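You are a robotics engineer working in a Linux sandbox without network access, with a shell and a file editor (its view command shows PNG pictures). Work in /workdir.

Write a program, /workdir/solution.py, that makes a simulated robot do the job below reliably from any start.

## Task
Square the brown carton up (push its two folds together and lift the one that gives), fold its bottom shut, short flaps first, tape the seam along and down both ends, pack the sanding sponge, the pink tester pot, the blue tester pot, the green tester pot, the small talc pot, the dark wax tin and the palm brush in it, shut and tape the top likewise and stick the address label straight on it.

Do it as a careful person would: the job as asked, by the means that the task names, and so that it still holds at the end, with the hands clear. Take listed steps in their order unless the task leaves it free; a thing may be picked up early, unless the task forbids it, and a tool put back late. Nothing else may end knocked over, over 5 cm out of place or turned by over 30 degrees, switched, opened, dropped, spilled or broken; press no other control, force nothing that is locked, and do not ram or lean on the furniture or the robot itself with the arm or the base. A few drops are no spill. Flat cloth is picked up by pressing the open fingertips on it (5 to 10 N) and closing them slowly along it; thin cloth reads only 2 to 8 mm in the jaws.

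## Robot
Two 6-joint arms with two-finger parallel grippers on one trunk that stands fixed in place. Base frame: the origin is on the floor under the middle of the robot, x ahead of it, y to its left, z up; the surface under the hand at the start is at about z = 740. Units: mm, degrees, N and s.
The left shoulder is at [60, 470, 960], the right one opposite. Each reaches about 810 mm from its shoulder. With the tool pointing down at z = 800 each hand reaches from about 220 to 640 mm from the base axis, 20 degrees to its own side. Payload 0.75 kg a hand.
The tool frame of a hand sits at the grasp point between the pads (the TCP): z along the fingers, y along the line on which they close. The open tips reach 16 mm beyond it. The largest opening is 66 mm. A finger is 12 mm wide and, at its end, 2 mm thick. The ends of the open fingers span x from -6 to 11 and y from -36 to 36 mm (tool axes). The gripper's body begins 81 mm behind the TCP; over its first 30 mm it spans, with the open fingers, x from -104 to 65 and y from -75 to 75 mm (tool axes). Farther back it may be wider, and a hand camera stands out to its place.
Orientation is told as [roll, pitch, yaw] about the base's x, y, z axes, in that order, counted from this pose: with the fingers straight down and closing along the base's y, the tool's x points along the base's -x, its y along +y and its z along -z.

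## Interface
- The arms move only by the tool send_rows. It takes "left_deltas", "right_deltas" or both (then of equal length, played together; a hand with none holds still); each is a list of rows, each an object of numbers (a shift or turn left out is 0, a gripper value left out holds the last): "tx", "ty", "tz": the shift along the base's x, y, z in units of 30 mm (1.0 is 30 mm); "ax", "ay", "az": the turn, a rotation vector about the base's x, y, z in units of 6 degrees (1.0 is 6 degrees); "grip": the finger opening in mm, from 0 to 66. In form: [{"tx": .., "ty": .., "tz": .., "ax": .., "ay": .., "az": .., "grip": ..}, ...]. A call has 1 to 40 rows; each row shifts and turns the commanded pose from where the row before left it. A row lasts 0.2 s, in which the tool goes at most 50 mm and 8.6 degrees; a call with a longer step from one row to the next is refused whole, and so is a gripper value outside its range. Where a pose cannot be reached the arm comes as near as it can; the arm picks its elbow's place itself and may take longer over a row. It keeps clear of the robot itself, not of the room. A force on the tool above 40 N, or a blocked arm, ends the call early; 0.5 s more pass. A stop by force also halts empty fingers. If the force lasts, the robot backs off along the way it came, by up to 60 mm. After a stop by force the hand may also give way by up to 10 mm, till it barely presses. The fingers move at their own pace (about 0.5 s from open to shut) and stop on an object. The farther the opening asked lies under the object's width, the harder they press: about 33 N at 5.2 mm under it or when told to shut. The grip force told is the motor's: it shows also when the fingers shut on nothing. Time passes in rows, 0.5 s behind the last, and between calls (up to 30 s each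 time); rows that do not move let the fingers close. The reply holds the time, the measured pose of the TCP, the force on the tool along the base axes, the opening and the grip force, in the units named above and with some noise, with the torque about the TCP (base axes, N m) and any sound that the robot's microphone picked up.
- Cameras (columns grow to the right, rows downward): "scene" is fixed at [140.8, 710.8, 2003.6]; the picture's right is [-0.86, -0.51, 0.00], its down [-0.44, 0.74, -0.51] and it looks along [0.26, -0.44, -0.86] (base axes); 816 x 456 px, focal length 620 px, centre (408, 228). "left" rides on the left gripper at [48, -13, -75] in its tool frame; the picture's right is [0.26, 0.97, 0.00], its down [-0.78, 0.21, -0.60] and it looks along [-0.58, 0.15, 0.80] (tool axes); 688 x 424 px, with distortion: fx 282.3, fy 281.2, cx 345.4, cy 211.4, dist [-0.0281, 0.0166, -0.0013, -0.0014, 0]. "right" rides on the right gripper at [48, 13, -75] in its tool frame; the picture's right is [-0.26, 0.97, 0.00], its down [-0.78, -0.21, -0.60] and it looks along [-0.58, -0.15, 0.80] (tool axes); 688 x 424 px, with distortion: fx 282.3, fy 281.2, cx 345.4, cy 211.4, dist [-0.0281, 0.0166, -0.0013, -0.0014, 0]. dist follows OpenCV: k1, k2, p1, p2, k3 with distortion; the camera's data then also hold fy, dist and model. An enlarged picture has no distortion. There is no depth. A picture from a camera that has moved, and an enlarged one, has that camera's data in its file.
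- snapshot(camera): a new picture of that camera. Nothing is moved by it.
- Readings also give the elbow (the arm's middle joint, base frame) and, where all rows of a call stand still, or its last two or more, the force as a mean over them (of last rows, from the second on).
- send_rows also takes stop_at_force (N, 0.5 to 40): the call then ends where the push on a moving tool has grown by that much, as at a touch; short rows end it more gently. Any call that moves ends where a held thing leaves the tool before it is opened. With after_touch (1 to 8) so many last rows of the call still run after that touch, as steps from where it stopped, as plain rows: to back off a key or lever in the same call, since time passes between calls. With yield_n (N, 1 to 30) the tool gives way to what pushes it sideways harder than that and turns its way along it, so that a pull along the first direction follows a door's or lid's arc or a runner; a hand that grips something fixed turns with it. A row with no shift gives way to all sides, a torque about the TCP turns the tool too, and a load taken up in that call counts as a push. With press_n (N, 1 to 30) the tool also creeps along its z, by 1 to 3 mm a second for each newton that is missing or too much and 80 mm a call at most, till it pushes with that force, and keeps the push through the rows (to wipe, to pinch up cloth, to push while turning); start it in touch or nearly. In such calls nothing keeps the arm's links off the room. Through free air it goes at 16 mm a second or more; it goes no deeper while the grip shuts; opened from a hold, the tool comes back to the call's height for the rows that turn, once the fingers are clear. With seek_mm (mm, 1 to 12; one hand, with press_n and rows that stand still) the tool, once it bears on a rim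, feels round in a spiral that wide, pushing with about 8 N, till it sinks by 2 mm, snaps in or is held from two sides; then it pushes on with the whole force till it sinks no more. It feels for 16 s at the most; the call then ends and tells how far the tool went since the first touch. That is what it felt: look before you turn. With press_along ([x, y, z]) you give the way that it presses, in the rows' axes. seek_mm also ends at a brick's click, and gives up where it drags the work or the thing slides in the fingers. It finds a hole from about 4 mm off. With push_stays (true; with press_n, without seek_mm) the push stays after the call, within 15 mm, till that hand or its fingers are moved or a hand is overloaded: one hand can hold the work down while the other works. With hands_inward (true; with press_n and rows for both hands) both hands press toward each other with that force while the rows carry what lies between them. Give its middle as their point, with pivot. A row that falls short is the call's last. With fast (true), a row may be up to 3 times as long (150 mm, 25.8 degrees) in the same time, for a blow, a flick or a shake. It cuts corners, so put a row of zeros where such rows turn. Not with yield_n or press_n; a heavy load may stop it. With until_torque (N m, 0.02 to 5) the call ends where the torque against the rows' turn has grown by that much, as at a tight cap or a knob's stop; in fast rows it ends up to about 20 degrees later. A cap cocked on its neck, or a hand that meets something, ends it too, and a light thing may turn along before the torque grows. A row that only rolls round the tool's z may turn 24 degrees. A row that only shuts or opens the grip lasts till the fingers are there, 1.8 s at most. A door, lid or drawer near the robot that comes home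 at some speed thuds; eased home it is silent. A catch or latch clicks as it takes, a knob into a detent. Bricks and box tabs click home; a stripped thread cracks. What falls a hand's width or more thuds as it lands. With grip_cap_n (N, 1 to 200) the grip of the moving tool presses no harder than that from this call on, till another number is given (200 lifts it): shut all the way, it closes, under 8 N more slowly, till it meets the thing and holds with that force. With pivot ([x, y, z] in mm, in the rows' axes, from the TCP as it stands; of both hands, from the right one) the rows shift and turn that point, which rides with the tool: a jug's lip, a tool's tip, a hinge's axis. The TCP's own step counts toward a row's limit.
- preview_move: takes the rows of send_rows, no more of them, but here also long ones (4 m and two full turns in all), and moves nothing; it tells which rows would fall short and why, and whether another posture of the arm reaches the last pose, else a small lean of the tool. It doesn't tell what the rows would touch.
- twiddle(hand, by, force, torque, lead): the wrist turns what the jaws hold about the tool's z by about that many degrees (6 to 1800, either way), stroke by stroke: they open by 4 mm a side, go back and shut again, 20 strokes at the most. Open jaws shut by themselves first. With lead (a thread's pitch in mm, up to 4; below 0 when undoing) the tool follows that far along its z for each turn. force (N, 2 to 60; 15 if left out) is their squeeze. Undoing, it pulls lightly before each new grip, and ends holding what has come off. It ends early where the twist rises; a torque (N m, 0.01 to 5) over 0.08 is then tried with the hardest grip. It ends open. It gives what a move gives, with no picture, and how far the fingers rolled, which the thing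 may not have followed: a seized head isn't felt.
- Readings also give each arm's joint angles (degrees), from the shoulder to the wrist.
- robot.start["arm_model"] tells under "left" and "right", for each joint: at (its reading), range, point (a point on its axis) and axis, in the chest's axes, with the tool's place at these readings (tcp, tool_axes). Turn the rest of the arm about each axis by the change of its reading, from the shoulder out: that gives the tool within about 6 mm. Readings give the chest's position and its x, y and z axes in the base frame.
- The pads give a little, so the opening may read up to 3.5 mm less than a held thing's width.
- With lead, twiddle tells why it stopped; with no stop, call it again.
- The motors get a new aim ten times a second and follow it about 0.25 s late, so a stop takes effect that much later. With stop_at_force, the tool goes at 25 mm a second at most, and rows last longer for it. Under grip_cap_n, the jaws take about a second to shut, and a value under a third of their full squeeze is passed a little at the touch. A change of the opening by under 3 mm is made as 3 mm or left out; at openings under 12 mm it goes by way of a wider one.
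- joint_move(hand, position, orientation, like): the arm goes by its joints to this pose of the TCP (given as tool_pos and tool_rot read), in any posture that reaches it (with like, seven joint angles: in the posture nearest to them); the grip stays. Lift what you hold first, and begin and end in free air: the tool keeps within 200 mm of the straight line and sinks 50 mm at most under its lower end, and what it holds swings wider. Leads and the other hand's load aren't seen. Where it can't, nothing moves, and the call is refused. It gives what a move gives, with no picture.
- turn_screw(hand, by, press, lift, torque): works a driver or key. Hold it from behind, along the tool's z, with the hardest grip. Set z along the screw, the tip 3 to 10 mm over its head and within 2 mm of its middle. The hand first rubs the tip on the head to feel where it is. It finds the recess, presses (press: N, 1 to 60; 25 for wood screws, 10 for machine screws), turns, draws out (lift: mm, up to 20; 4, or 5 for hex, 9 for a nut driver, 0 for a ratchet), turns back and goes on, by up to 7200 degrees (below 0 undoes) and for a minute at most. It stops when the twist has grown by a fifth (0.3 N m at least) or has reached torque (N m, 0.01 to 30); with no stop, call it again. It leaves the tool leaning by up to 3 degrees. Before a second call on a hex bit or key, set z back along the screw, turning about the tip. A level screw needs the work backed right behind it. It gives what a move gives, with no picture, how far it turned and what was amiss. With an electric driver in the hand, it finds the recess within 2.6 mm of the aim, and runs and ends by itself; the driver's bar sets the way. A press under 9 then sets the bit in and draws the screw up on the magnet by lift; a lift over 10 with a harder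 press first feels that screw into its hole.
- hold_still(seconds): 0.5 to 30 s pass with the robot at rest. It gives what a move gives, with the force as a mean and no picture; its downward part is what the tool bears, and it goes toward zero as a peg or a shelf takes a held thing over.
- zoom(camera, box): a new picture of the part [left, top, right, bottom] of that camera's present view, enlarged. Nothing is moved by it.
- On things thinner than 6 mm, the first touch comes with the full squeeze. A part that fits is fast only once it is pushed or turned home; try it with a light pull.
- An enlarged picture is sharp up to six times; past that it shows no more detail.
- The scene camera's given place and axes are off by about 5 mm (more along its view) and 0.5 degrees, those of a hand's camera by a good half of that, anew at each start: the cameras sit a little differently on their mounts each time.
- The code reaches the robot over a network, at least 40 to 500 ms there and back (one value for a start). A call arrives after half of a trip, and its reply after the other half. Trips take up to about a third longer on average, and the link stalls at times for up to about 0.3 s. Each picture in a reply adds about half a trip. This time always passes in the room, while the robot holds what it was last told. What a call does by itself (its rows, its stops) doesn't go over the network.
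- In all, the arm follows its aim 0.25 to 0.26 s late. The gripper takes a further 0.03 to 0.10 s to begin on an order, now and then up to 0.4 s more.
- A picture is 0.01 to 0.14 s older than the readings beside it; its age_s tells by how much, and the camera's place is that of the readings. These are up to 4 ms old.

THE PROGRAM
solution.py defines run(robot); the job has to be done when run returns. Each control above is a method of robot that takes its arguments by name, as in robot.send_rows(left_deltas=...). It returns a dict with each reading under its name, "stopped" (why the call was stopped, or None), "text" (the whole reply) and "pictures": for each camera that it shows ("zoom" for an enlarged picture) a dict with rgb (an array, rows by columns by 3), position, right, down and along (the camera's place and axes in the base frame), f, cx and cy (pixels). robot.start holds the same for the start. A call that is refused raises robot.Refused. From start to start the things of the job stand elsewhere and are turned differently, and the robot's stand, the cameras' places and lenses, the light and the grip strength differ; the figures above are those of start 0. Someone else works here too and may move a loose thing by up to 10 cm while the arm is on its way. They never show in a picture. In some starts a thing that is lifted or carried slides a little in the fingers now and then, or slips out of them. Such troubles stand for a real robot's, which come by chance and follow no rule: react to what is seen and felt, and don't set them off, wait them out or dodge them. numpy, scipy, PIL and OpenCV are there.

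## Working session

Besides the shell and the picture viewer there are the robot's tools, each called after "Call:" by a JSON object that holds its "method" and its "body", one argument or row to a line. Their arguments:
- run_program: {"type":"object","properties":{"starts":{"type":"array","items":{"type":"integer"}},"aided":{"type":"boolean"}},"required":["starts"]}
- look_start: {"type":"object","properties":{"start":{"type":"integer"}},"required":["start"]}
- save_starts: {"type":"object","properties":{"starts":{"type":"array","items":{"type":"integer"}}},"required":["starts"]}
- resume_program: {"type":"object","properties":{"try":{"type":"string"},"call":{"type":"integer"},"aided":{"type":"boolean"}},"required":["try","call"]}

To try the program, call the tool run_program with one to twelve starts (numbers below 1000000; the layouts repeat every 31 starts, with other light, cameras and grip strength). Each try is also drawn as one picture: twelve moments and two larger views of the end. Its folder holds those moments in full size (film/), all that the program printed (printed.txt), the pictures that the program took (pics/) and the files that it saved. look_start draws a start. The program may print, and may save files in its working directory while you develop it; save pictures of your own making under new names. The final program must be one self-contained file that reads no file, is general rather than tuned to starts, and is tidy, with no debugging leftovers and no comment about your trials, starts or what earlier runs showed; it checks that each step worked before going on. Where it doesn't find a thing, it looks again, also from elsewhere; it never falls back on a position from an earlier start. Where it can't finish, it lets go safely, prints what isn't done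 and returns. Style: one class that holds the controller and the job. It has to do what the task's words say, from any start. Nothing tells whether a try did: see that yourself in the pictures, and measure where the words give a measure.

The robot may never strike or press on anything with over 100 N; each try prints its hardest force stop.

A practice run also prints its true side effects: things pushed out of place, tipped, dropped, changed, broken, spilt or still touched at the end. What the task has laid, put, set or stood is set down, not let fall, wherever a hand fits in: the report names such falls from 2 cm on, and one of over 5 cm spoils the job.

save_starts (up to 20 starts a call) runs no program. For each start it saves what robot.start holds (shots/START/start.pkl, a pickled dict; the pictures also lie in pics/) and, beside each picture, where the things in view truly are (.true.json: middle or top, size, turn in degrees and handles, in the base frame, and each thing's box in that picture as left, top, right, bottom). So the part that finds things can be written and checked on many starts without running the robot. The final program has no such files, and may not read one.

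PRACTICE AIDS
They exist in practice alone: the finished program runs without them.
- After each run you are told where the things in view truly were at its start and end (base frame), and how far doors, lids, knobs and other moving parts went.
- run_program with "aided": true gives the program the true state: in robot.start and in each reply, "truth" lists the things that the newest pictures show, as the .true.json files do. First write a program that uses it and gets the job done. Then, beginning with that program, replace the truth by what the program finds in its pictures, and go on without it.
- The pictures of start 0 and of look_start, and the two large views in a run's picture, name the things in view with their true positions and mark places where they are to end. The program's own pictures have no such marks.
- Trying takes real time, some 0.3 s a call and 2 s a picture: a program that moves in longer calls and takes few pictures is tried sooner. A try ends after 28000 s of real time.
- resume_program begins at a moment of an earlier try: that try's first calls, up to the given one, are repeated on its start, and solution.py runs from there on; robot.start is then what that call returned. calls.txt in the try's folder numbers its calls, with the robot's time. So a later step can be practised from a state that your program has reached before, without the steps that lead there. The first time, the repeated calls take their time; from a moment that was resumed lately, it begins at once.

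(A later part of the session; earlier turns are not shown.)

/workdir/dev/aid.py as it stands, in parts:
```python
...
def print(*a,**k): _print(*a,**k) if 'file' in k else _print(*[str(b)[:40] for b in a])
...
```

Call:
{"method": "run_program", "body": {
  "starts": [92857,89727,78087,28919,21053],
  "aided": false
}}

```text
start 92857: the program ran to its end; ended at 1385 s after 603 calls; force stops 0; side effects: none; picture: runs/089_start92857/film.png
truly, at the start (base frame, mm): brown carton middle [433.0, 139.0, 742.0], turned -85.0 degrees; sanding sponge middle [560.0, 380.0, 752.0], turned 173.0 degrees; brown carton inside top [383.0, 135.0, 828.0], turned -85.0 degrees; pink tester pot middle [340.0, 325.0, 762.0], turned 87.0 degrees; blue tester pot middle [443.0, 321.0, 762.0], turned -118.0 degrees; green tester pot middle [536.0, 543.0, 762.0], turned -21.0 degrees; small talc pot middle [281.0, 511.0, 762.0], turned -17.0 degrees; dark wax tin middle [385.0, 424.0, 753.0], turned -113.0 degrees; palm brush middle [412.0, 512.0, 761.0], turned 154.0 degrees; address label middle [544.0, -362.0, 815.0], turned -90.0 degrees; brown carton back bottom flap middle [348.0, -38.0, 752.0], turned to 0.0 degrees (shut 90.0, open 0.0); brown carton back wall middle [447.0, -30.0, 752.0], turned to 178.0 degrees (shut 90.0, open 0.0); brown carton front bottom flap middle [334.0, 131.0, 742.0], turned to 0.0 degrees (shut 90.0, open 0.0); brown carton left bottom flap middle [335.0, 166.0, 749.0], turned to 0.0 degrees (shut 90.0, open 0.0); brown carton left wall middle [430.0, 174.0, 749.0], turned to 2.0 degrees (shut 90.0, open 0.0); brown carton back top flap middle [545.0, -22.0, 752.0], turned to 0.0 degrees (shut 90.0, open 0.0)
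truly, at the end (base frame, mm): brown carton middle [451.0, 72.0, 797.0], turned -28.0 degrees; address label middle [421.0, -8.0, 856.0], turned 62.0 degrees; rose apron middle [355.0, 790.0, 766.0], turned -90.0 degrees; cross rail middle [462.0, 624.0, 746.0], turned 0.0 degrees; cross rail middle [462.0, 680.0, 746.0], turned 0.0 degrees; rose apron middle [425.0, 790.0, 766.0], turned -90.0 degrees; rose apron middle [495.0, 790.0, 766.0], turned -90.0 degrees; drying board middle [462.0, 790.0, 747.0], turned -90.0 degrees
truly, parts that move: brown carton back bottom flap turns from 90 (shut) to 0 (open) degrees: 0 at the start, -1.3 to 90.4 on the way, 90 at the end; brown carton back wall turns from 90 (shut) to 0 (open) degrees: 178 at the start, 45 to 178 on the way, 92.2 at the end; brown carton front bottom flap turns from 90 (shut) to 0 (open) degrees: 0 at the start, -1.4 to 90.4 on the way, 90 at the end; brown carton left bottom flap turns from 90 (shut) to 0 (open) degrees: 0 at the start, -17.9 to 147.9 on the way, 89.7 at the end; brown carton left wall turns from 90 (shut) to 0 (open) degrees: 2 at the start, 2 to 135 on the way, 87.8 at the end; brown carton back top flap turns from 90 (shut) to 0 (open) degrees: 0 at the start, -33.5 to 90.4 on the way, 90 at the end; brown carton left top flap turns from 90 (shut) to 0 (open) degrees: 0 at the start, -48.1 to 147.8 on the way, 90.1 at the end; brown carton front top flap turns from 90 (shut) to 0 (open) degrees: 0 at the start, -38 to 90.3 on the way, 90.3 at the end
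Trouble: the pink tester pot is not in the hand

start 89727: the program ran to its end; ended at 1430 s after 609 calls; force stops 0; side effects: none; picture: runs/089_start89727/film.png
truly, at the start (base frame, mm): brown carton middle [497.0, 155.0, 742.0], turned -90.0 degrees; sanding sponge middle [635.0, 355.0, 752.0], turned -87.0 degrees; brown carton inside top [447.0, 155.0, 828.0], turned -90.0 degrees; pink tester pot middle [465.0, 517.0, 762.0], turned -90.0 degrees; blue tester pot middle [392.0, 321.0, 762.0], turned -49.0 degrees; green tester pot middle [542.0, 340.0, 762.0], turned -78.0 degrees; small talc pot middle [397.0, 482.0, 762.0], turned 75.0 degrees; dark wax tin middle [477.0, 430.0, 753.0], turned -98.0 degrees; palm brush middle [585.0, 459.0, 761.0], turned -68.0 degrees; address label middle [572.0, -360.0, 815.0], turned -90.0 degrees; brown carton back bottom flap middle [398.0, -15.0, 752.0], turned to 0.0 degrees (shut 90.0, open 0.0); brown carton back wall middle [497.0, -15.0, 752.0], turned to 178.0 degrees (shut 90.0, open 0.0); brown carton front bottom flap middle [398.0, 155.0, 742.0], turned to 0.0 degrees (shut 90.0, open 0.0); brown carton left bottom flap middle [402.0, 190.0, 749.0], turned to 0.0 degrees (shut 90.0, open 0.0); brown carton left wall middle [497.0, 190.0, 749.0], turned to 2.0 degrees (shut 90.0, open 0.0); brown carton back top flap middle [596.0, -15.0, 752.0], turned to 0.0 degrees (shut 90.0, open 0.0)
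truly, at the end (base frame, mm): brown carton middle [456.0, 58.0, 797.0], turned -28.0 degrees; address label middle [416.0, -13.0, 855.0], turned -116.0 degrees; rose apron middle [475.0, 790.0, 766.0], turned -90.0 degrees; cross rail middle [512.0, 624.0, 746.0], turned 0.0 degrees; cross rail middle [512.0, 680.0, 746.0], turned 0.0 degrees
truly, parts that move: brown carton back bottom flap turns from 90 (shut) to 0 (open) degrees: 0 at the start, -1.4 to 90.3 on the way, 90 at the end; brown carton back wall turns from 90 (shut) to 0 (open) degrees: 178 at the start, 45 to 178 on the way, 92.3 at the end; brown carton front bottom flap turns from 90 (shut) to 0 (open) degrees: 0 at the start, -1.5 to 90.4 on the way, 90 at the end; brown carton left bottom flap turns from 90 (shut) to 0 (open) degrees: 0 at the start, -21.3 to 152.4 on the way, 89.7 at the end; brown carton left wall turns from 90 (shut) to 0 (open) degrees: 2 at the start, 2 to 135 on the way, 87.7 at the end; brown carton back top flap turns from 90 (shut) to 0 (open) degrees: 0 at the start, -34.8 to 90.4 on the way, 90.2 at the end; brown carton left top flap turns from 90 (shut) to 0 (open) degrees: 0 at the start, -48.1 to 151.3 on the way, 92.2 at the end; brown carton right wall turns from 90 (shut) to 0 (open) degrees: 2 at the start, 2 to 135 on the way, 87.7 at the end

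start 78087: the program ran to its end; ended at 1206 s after 580 calls; force stops 0; side effects: none; picture: runs/089_start78087/film.png
truly, at the start (base frame, mm): brown carton middle [346.0, 36.0, 742.0], turned -84.0 degrees; sanding sponge middle [520.0, 271.0, 752.0], turned 99.0 degrees; brown carton inside top [296.0, 31.0, 828.0], turned -84.0 degrees; pink tester pot middle [366.0, 292.0, 762.0], turned 121.0 degrees; blue tester pot middle [443.0, 291.0, 762.0], turned -23.0 degrees; green tester pot middle [510.0, 381.0, 762.0], turned 0.0 degrees; small talc pot middle [252.0, 448.0, 762.0], turned 143.0 degrees; dark wax tin middle [266.0, 260.0, 753.0], turned 55.0 degrees; palm brush middle [344.0, 404.0, 761.0], turned -154.0 degrees; address label middle [472.0, -460.0, 815.0], turned -90.0 degrees; brown carton left bottom flap middle [248.0, 61.0, 749.0], turned to 0.0 degrees (shut 90.0, open 0.0); brown carton front bottom flap middle [247.0, 26.0, 742.0], turned to 0.0 degrees (shut 90.0, open 0.0); brown carton left wall middle [342.0, 71.0, 749.0], turned to 2.0 degrees (shut 90.0, open 0.0); brown carton back bottom flap middle [264.0, -143.0, 752.0], turned to 0.0 degrees (shut 90.0, open 0.0); brown carton back wall middle [363.0, -133.0, 752.0], turned to 178.0 degrees (shut 90.0, open 0.0); brown carton left top flap middle [437.0, 80.0, 749.0], turned to 0.0 degrees (shut 90.0, open 0.0)
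truly, at the end (base frame, mm): brown carton middle [480.0, 7.0, 797.0], turned -31.0 degrees; address label middle [436.0, -66.0, 855.0], turned -121.0 degrees; cross rail middle [412.0, 580.0, 746.0], turned 0.0 degrees; cross rail middle [412.0, 524.0, 746.0], turned 0.0 degrees; label feeder middle [498.0, -460.0, 777.0], turned -90.0 degrees
truly, parts that move: brown carton left bottom flap turns from 90 (shut) to 0 (open) degrees: 0 at the start, -19.1 to 150.8 on the way, 89.7 at the end; brown carton front bottom flap turns from 90 (shut) to 0 (open) degrees: 0 at the start, -1.4 to 90.3 on the way, 90 at the end; brown carton left wall turns from 90 (shut) to 0 (open) degrees: 2 at the start, 2 to 135 on the way, 87.8 at the end; brown carton back bottom flap turns from 90 (shut) to 0 (open) degrees: 0 at the start, -0.9 to 90.4 on the way, 90 at the end; brown carton back wall turns from 90 (shut) to 0 (open) degrees: 178 at the start, 45 to 178 on the way, 92.2 at the end; brown carton left top flap turns from 90 (shut) to 0 (open) degrees: 0 at the start, -47.7 to 149.3 on the way, 91 at the end; brown carton front top flap turns from 90 (shut) to 0 (open) degrees: 0 at the start, -41.3 to 90.4 on the way, 90.3 at the end; brown carton right top flap turns from 90 (shut) to 0 (open) degrees: -0 at the start, -48.9 to 151 on the way, 92.1 at the end
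Trouble: the pink tester pot is not in the hand

start 28919: the program ran to its end; ended at 1358 s after 602 calls; force stops 0; side effects: none; picture: runs/089_start28919/film.png
truly, at the start (base frame, mm): brown carton middle [383.0, 165.0, 742.0], turned -104.0 degrees; sanding sponge middle [532.0, 331.0, 752.0], turned -111.0 degrees; brown carton inside top [335.0, 178.0, 828.0], turned -104.0 degrees; pink tester pot middle [373.0, 468.0, 762.0], turned 133.0 degrees; blue tester pot middle [339.0, 565.0, 762.0], turned 32.0 degrees; green tester pot middle [442.0, 361.0, 762.0], turned -155.0 degrees; small talc pot middle [256.0, 398.0, 762.0], turned -172.0 degrees; dark wax tin middle [354.0, 367.0, 753.0], turned 31.0 degrees; palm brush middle [475.0, 487.0, 761.0], turned 98.0 degrees; address label middle [443.0, -375.0, 815.0], turned -90.0 degrees; brown carton back bottom flap middle [246.0, 25.0, 752.0], turned to 0.0 degrees (shut 90.0, open 0.0); brown carton back wall middle [342.0, 1.0, 752.0], turned to 178.0 degrees (shut 90.0, open 0.0); brown carton back top flap middle [437.0, -24.0, 752.0], turned to 0.0 degrees (shut 90.0, open 0.0); brown carton front bottom flap middle [288.0, 190.0, 742.0], turned to 0.0 degrees (shut 90.0, open 0.0); brown carton left bottom flap middle [300.0, 223.0, 749.0], turned to 0.0 degrees (shut 90.0, open 0.0); brown carton left wall middle [392.0, 199.0, 749.0], turned to 2.0 degrees (shut 90.0, open 0.0)
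truly, at the end (base frame, mm): brown carton middle [459.0, 67.0, 797.0], turned -28.0 degrees; address label middle [425.0, -19.0, 855.0], turned 60.0 degrees; cross rail middle [412.0, 624.0, 746.0], turned 0.0 degrees; cross rail middle [412.0, 680.0, 746.0], turned 0.0 degrees; rose apron middle [445.0, 790.0, 766.0], turned -90.0 degrees; drying board middle [412.0, 790.0, 747.0], turned -90.0 degrees
truly, parts that move: brown carton back bottom flap turns from 90 (shut) to 0 (open) degrees: 0 at the start, -0.6 to 90.4 on the way, 90 at the end; brown carton back wall turns from 90 (shut) to 0 (open) degrees: 178 at the start, 45 to 178 on the way, 92.3 at the end; brown carton back top flap turns from 90 (shut) to 0 (open) degrees: 0 at the start, -35.7 to 90.3 on the way, 90.2 at the end; brown carton front bottom flap turns from 90 (shut) to 0 (open) degrees: 0 at the start, -0.6 to 90.4 on the way, 90 at the end; brown carton left bottom flap turns from 90 (shut) to 0 (open) degrees: 0 at the start, -21.6 to 150.3 on the way, 89.7 at the end; brown carton left wall turns from 90 (shut) to 0 (open) degrees: 2 at the start, 2 to 135 on the way, 87.7 at the end; brown carton left top flap turns from 90 (shut) to 0 (open) degrees: 0 at the start, -48.2 to 148 on the way, 90.2 at the end; brown carton front top flap turns from 90 (shut) to 0 (open) degrees: 0 at the start, -40.9 to 90.3 on the way, 90.2 at the end

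start 21053: the program ran to its end; ended at 1395 s after 592 calls; force stops 0; side effects: none; picture: runs/089_start21053/film.png
truly, at the start (base frame, mm): sanding sponge middle [475.0, 434.0, 752.0], turned 151.0 degrees; brown carton inside top [297.0, 23.0, 828.0], turned -75.0 degrees; pink tester pot middle [547.0, 264.0, 762.0], turned -83.0 degrees; blue tester pot middle [547.0, 151.0, 762.0], turned 158.0 degrees; green tester pot middle [325.0, 410.0, 762.0], turned -167.0 degrees; small talc pot middle [248.0, 285.0, 762.0], turned 22.0 degrees; dark wax tin middle [356.0, 254.0, 753.0], turned -67.0 degrees; palm brush middle [450.0, 240.0, 761.0], turned -112.0 degrees; address label middle [444.0, -463.0, 815.0], turned -89.0 degrees; brown carton back wall middle [390.0, -128.0, 752.0], turned to 178.0 degrees (shut 90.0, open 0.0); brown carton left wall middle [335.0, 70.0, 749.0], turned to 2.0 degrees (shut 90.0, open 0.0); brown carton front bottom flap middle [249.0, 10.0, 742.0], turned to 0.0 degrees (shut 90.0, open 0.0); brown carton back bottom flap middle [294.0, -154.0, 752.0], turned to 0.0 degrees (shut 90.0, open 0.0); brown carton left bottom flap middle [244.0, 44.0, 749.0], turned to 0.0 degrees (shut 90.0, open 0.0); brown carton front top flap middle [440.0, 62.0, 742.0], turned to 0.0 degrees (shut 90.0, open 0.0); brown carton back top flap middle [485.0, -102.0, 752.0], turned to 0.0 degrees (shut 90.0, open 0.0)
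truly, at the end (base frame, mm): brown carton middle [483.0, 1.0, 797.0], turned -32.0 degrees; address label middle [441.0, -84.0, 855.0], turned -124.0 degrees; rose apron middle [305.0, 690.0, 766.0], turned -90.0 degrees; rose apron middle [375.0, 690.0, 766.0], turned -90.0 degrees; cross rail middle [412.0, 580.0, 746.0], turned 0.0 degrees; rose apron middle [445.0, 690.0, 766.0], turned -90.0 degrees; cross rail middle [412.0, 524.0, 746.0], turned 0.0 degrees; drying board middle [412.0, 690.0, 747.0], turned -90.0 degrees; label feeder middle [470.0, -462.0, 777.0], turned -89.0 degrees; rose apron middle [515.0, 690.0, 766.0], turned -90.0 degrees
truly, parts that move: brown carton back wall turns from 90 (shut) to 0 (open) degrees: 178 at the start, 45 to 178 on the way, 92.2 at the end; brown carton left wall turns from 90 (shut) to 0 (open) degrees: 2 at the start, 2 to 135 on the way, 87.8 at the end; brown carton front bottom flap turns from 90 (shut) to 0 (open) degrees: 0 at the start, -1.5 to 90.3 on the way, 90 at the end; brown carton back bottom flap turns from 90 (shut) to 0 (open) degrees: 0 at the start, -1.2 to 90.3 on the way, 90 at the end; brown carton left bottom flap turns from 90 (shut) to 0 (open) degrees: 0 at the start, -18.1 to 148.2 on the way, 89.7 at the end; brown carton front top flap turns from 90 (shut) to 0 (open) degrees: 0 at the start, -35 to 90.3 on the way, 90.3 at the end; brown carton back top flap turns from 90 (shut) to 0 (open) degrees: 0 at the start, -34 to 90.4 on the way, 90.2 at the end; brown carton left top flap turns from 90 (shut) to 0 (open) degrees: 0 at the start, -44.6 to 149.4 on the way, 91 at the end
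```

```bash
cd /workdir && cp final_solution.py solution.py && diff solution.py runs/089_start92857/solution.py; python3 -c "import solution; print(solution.run)"; grep -c "WATCHDOG\|dev_\|open(" solution.py; ls runs/089_start92857/film | head -20; python3 - <<'E'
from PIL import Image,ImageDraw
runs=['089_start92857','089_start89727','089_start78087','089_start28919','089_start21053','088_start26','088_start27','088_start28','088_start29','088_start30']
M=Image.new('RGB',(1500,1240))
for i,r in enumerate(runs):
    im=Image.open(f'runs/{r}/film.png').convert('RGB').crop((0,620,640,980)).resize((500,281))
    ImageDraw.Draw(im).text((4,4),r,fill=(255,255,0)); M.paste(im,(i%3*500,i//3*290))
M.crop((0,0,1500,1160)).save('tmp/ends.png')
E
```

```text
2124a2125,2140
> 
> 
> def run(robot):
>     import os, threading, time
>     packer, cut = CartonPacker(robot), time.time() + 3150
> 
>     def watch():
>         seen = []
>         while time.time() < cut and not (len(seen) > 18 and seen[-1] - seen[-19] < 22):
>             threading.Event().wait(10)
>             seen.append(packer.reading["time_s"])
>         print("WATCHDOG", flush=True)
>         os._exit(3)
> 
>     threading.Thread(target=watch, daemon=True).start()
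>     packer.work()
<function run at 0x7fbbadf502c0>
0
00_0s.png
01_49s.png
02_108s.png
03_162s.png
04_235s.png
05_345s.png
06_432s.png
07_605s.png
08_829s.png
09_1028s.png
10_1203s.png
11_1385s.png
```

View /workdir/tmp/ends.png

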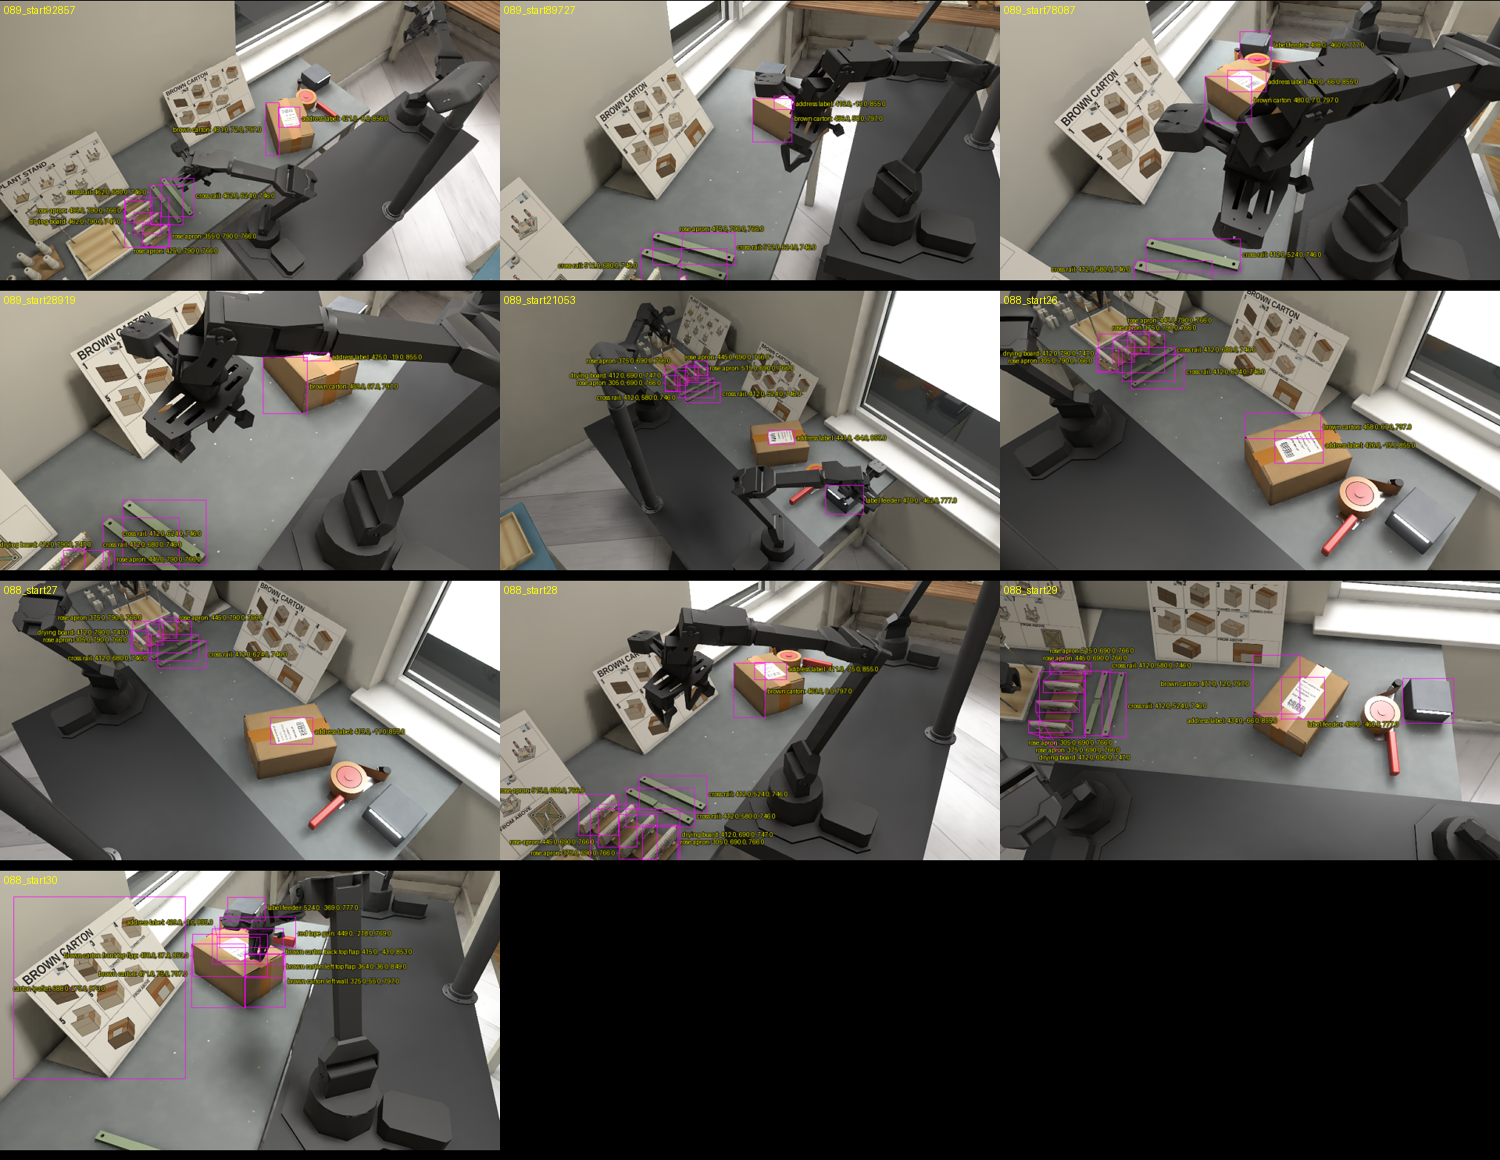

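```bash
cd /workdir && python3 - <<'E'
from PIL import Image,ImageDraw
import glob,re
runs=['089_start92857','089_start89727','089_start78087','089_start28919','089_start21053']
M=Image.new('RGB',(1600,1400))
for i,r in enumerate(runs):
    P=sorted(glob.glob(f'runs/{r}/pics/*.png'),key=lambda f:int(f.split('/')[-1].split('_')[0]))
    kind=[f.split('_')[-1][:-4] for f in P]
    # find_carton triples: left,right,zoom
    tri=[k for k in range(len(P)-2) if kind[k:k+3]==['left','right','zoom']]
    solo=[k for k in range(1,len(P)-1) if kind[k:k+2]==['right','zoom'] and kind[k-1]!='left']
    print(r,len(P),''.join(k[0] for k in kind[-48:]))
    cand=[k for k in range(len(P)-4) if kind[k:k+5]==['right','zoom','left','right','zoom'] and kind[k-1]=='zoom' and kind[k-2]=='right' and kind[k-3]=='left' and kind[k-4]=='zoom']
    g=[k for k in cand if k>len(P)-50][0]
    last=[k for k in tri][-1] if kind[-1]!='zoom' or True else 0
    lab=[k for k in tri if k>g]
    for j,f in enumerate([P[g+4],P[g+3],P[lab[-1]],P[lab[-1]+2]]):
        im=Image.open(f).convert('RGB'); w,h=im.size
        if 'zoom' in f: im=im.crop((w*.25,h*.15,w*.75,h*.8))
        im=im.resize((400,275)); ImageDraw.Draw(im).text((4,4),r[9:]+' '+f.split('/')[-1],fill=(255,255,0)); M.paste(im,(j*400,i*280))
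M.save('tmp/chk.png')
E
cat runs/089_start*/printed.txt
```

```text
089_start92857 146 zlrzlrzlrzrzlrzlrzlrzlrzrzrzlrzlrzlrzrrzlrzrrzrz
089_start89727 141 zlrzlrzlrzrzlrzlrzlrzlrzrzrzlrzlrzlrzrrzlrzrrzrz
089_start78087 149 lrzlrzlrzlrzrzlrzlrzlrzlrzrzrzlrzlrzlrzrrzlrzrrz
089_start28919 148 rzlrzlllzlrzrzlrzlrzlrzlrzrzrzlrzlrzlrzrrzlrzrrz
089_start21053 144 rzlllzlrzlrzrzlrzlrzlrzlrzrzrzlrzlrzlrzrrzlrzrrz
Trouble: the pink tester pot is not in the hand
Trouble: the pink tester pot is not in the hand
```

View /workdir/tmp/chk.png

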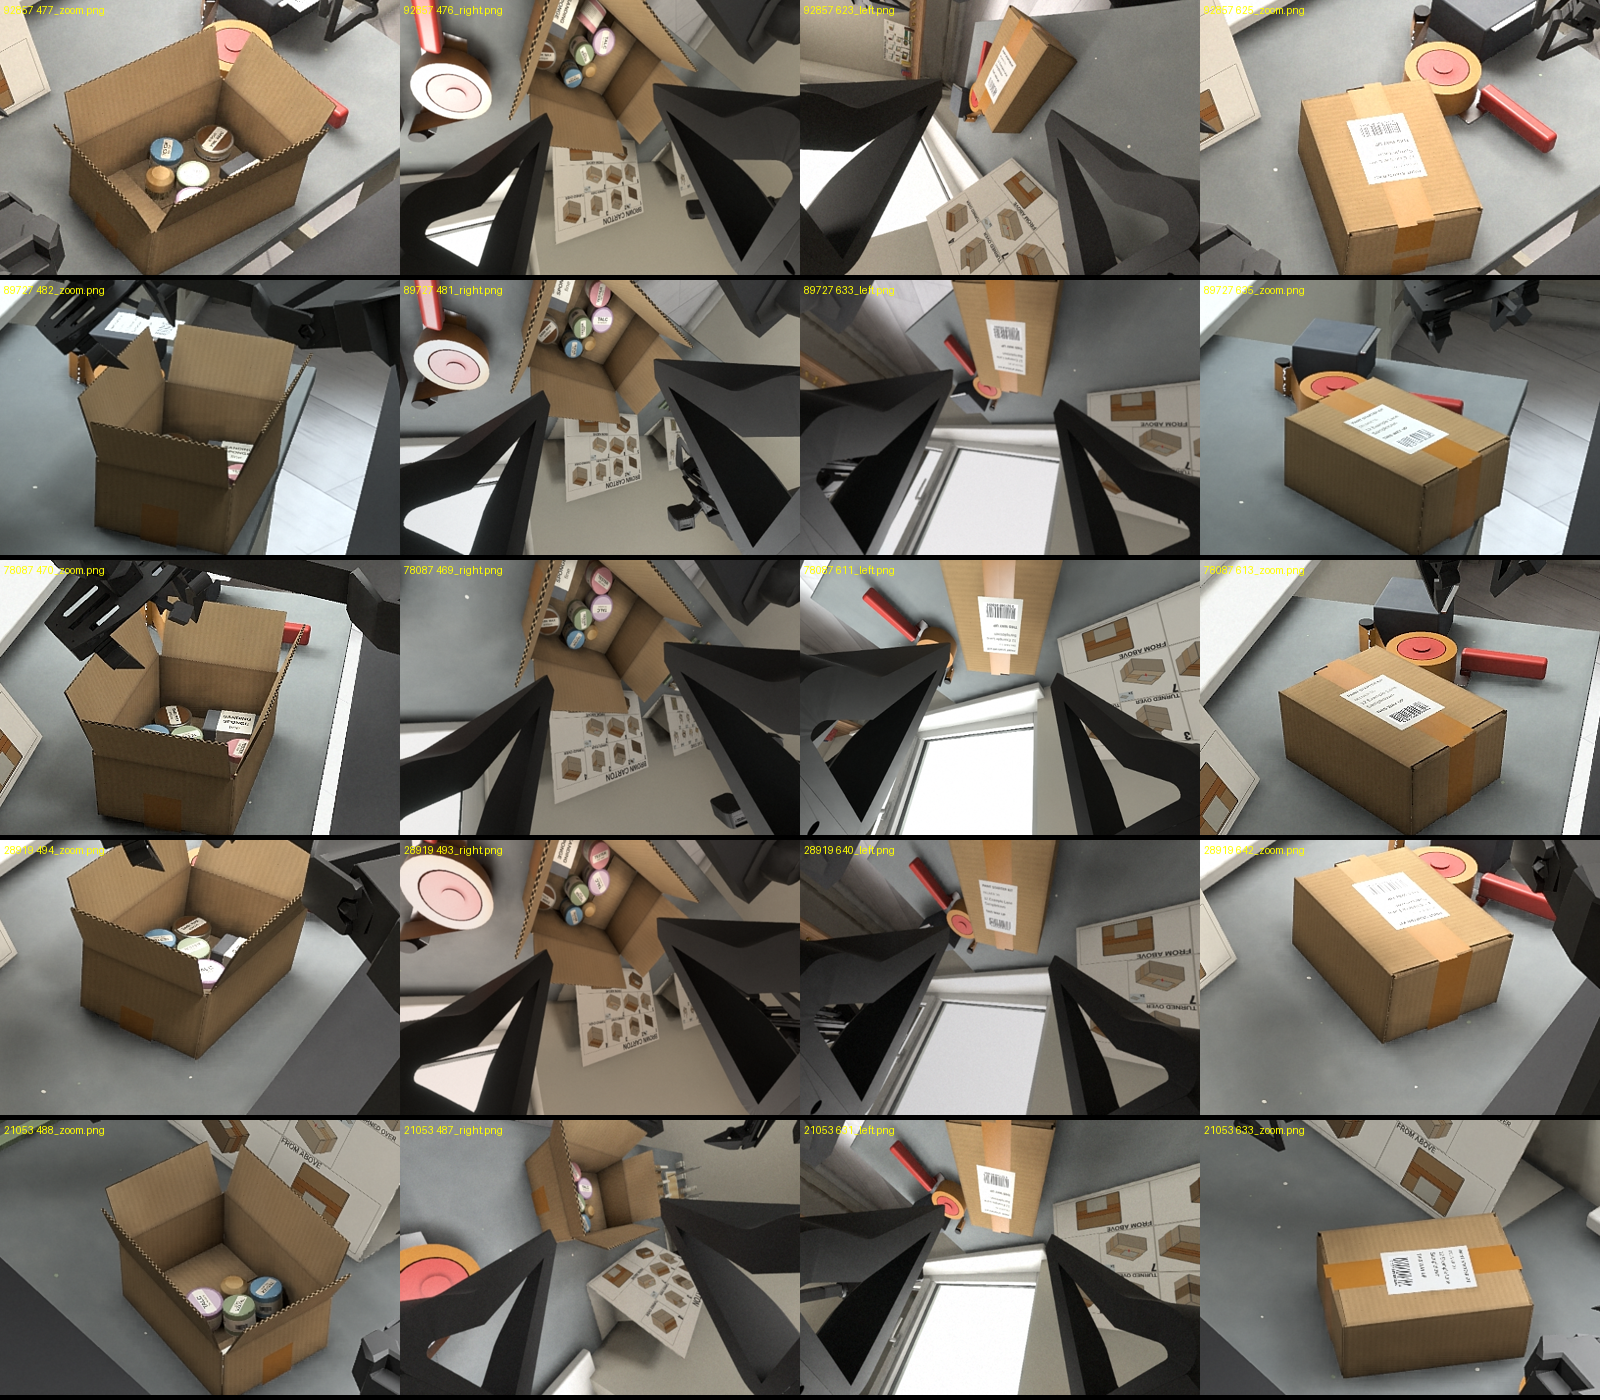

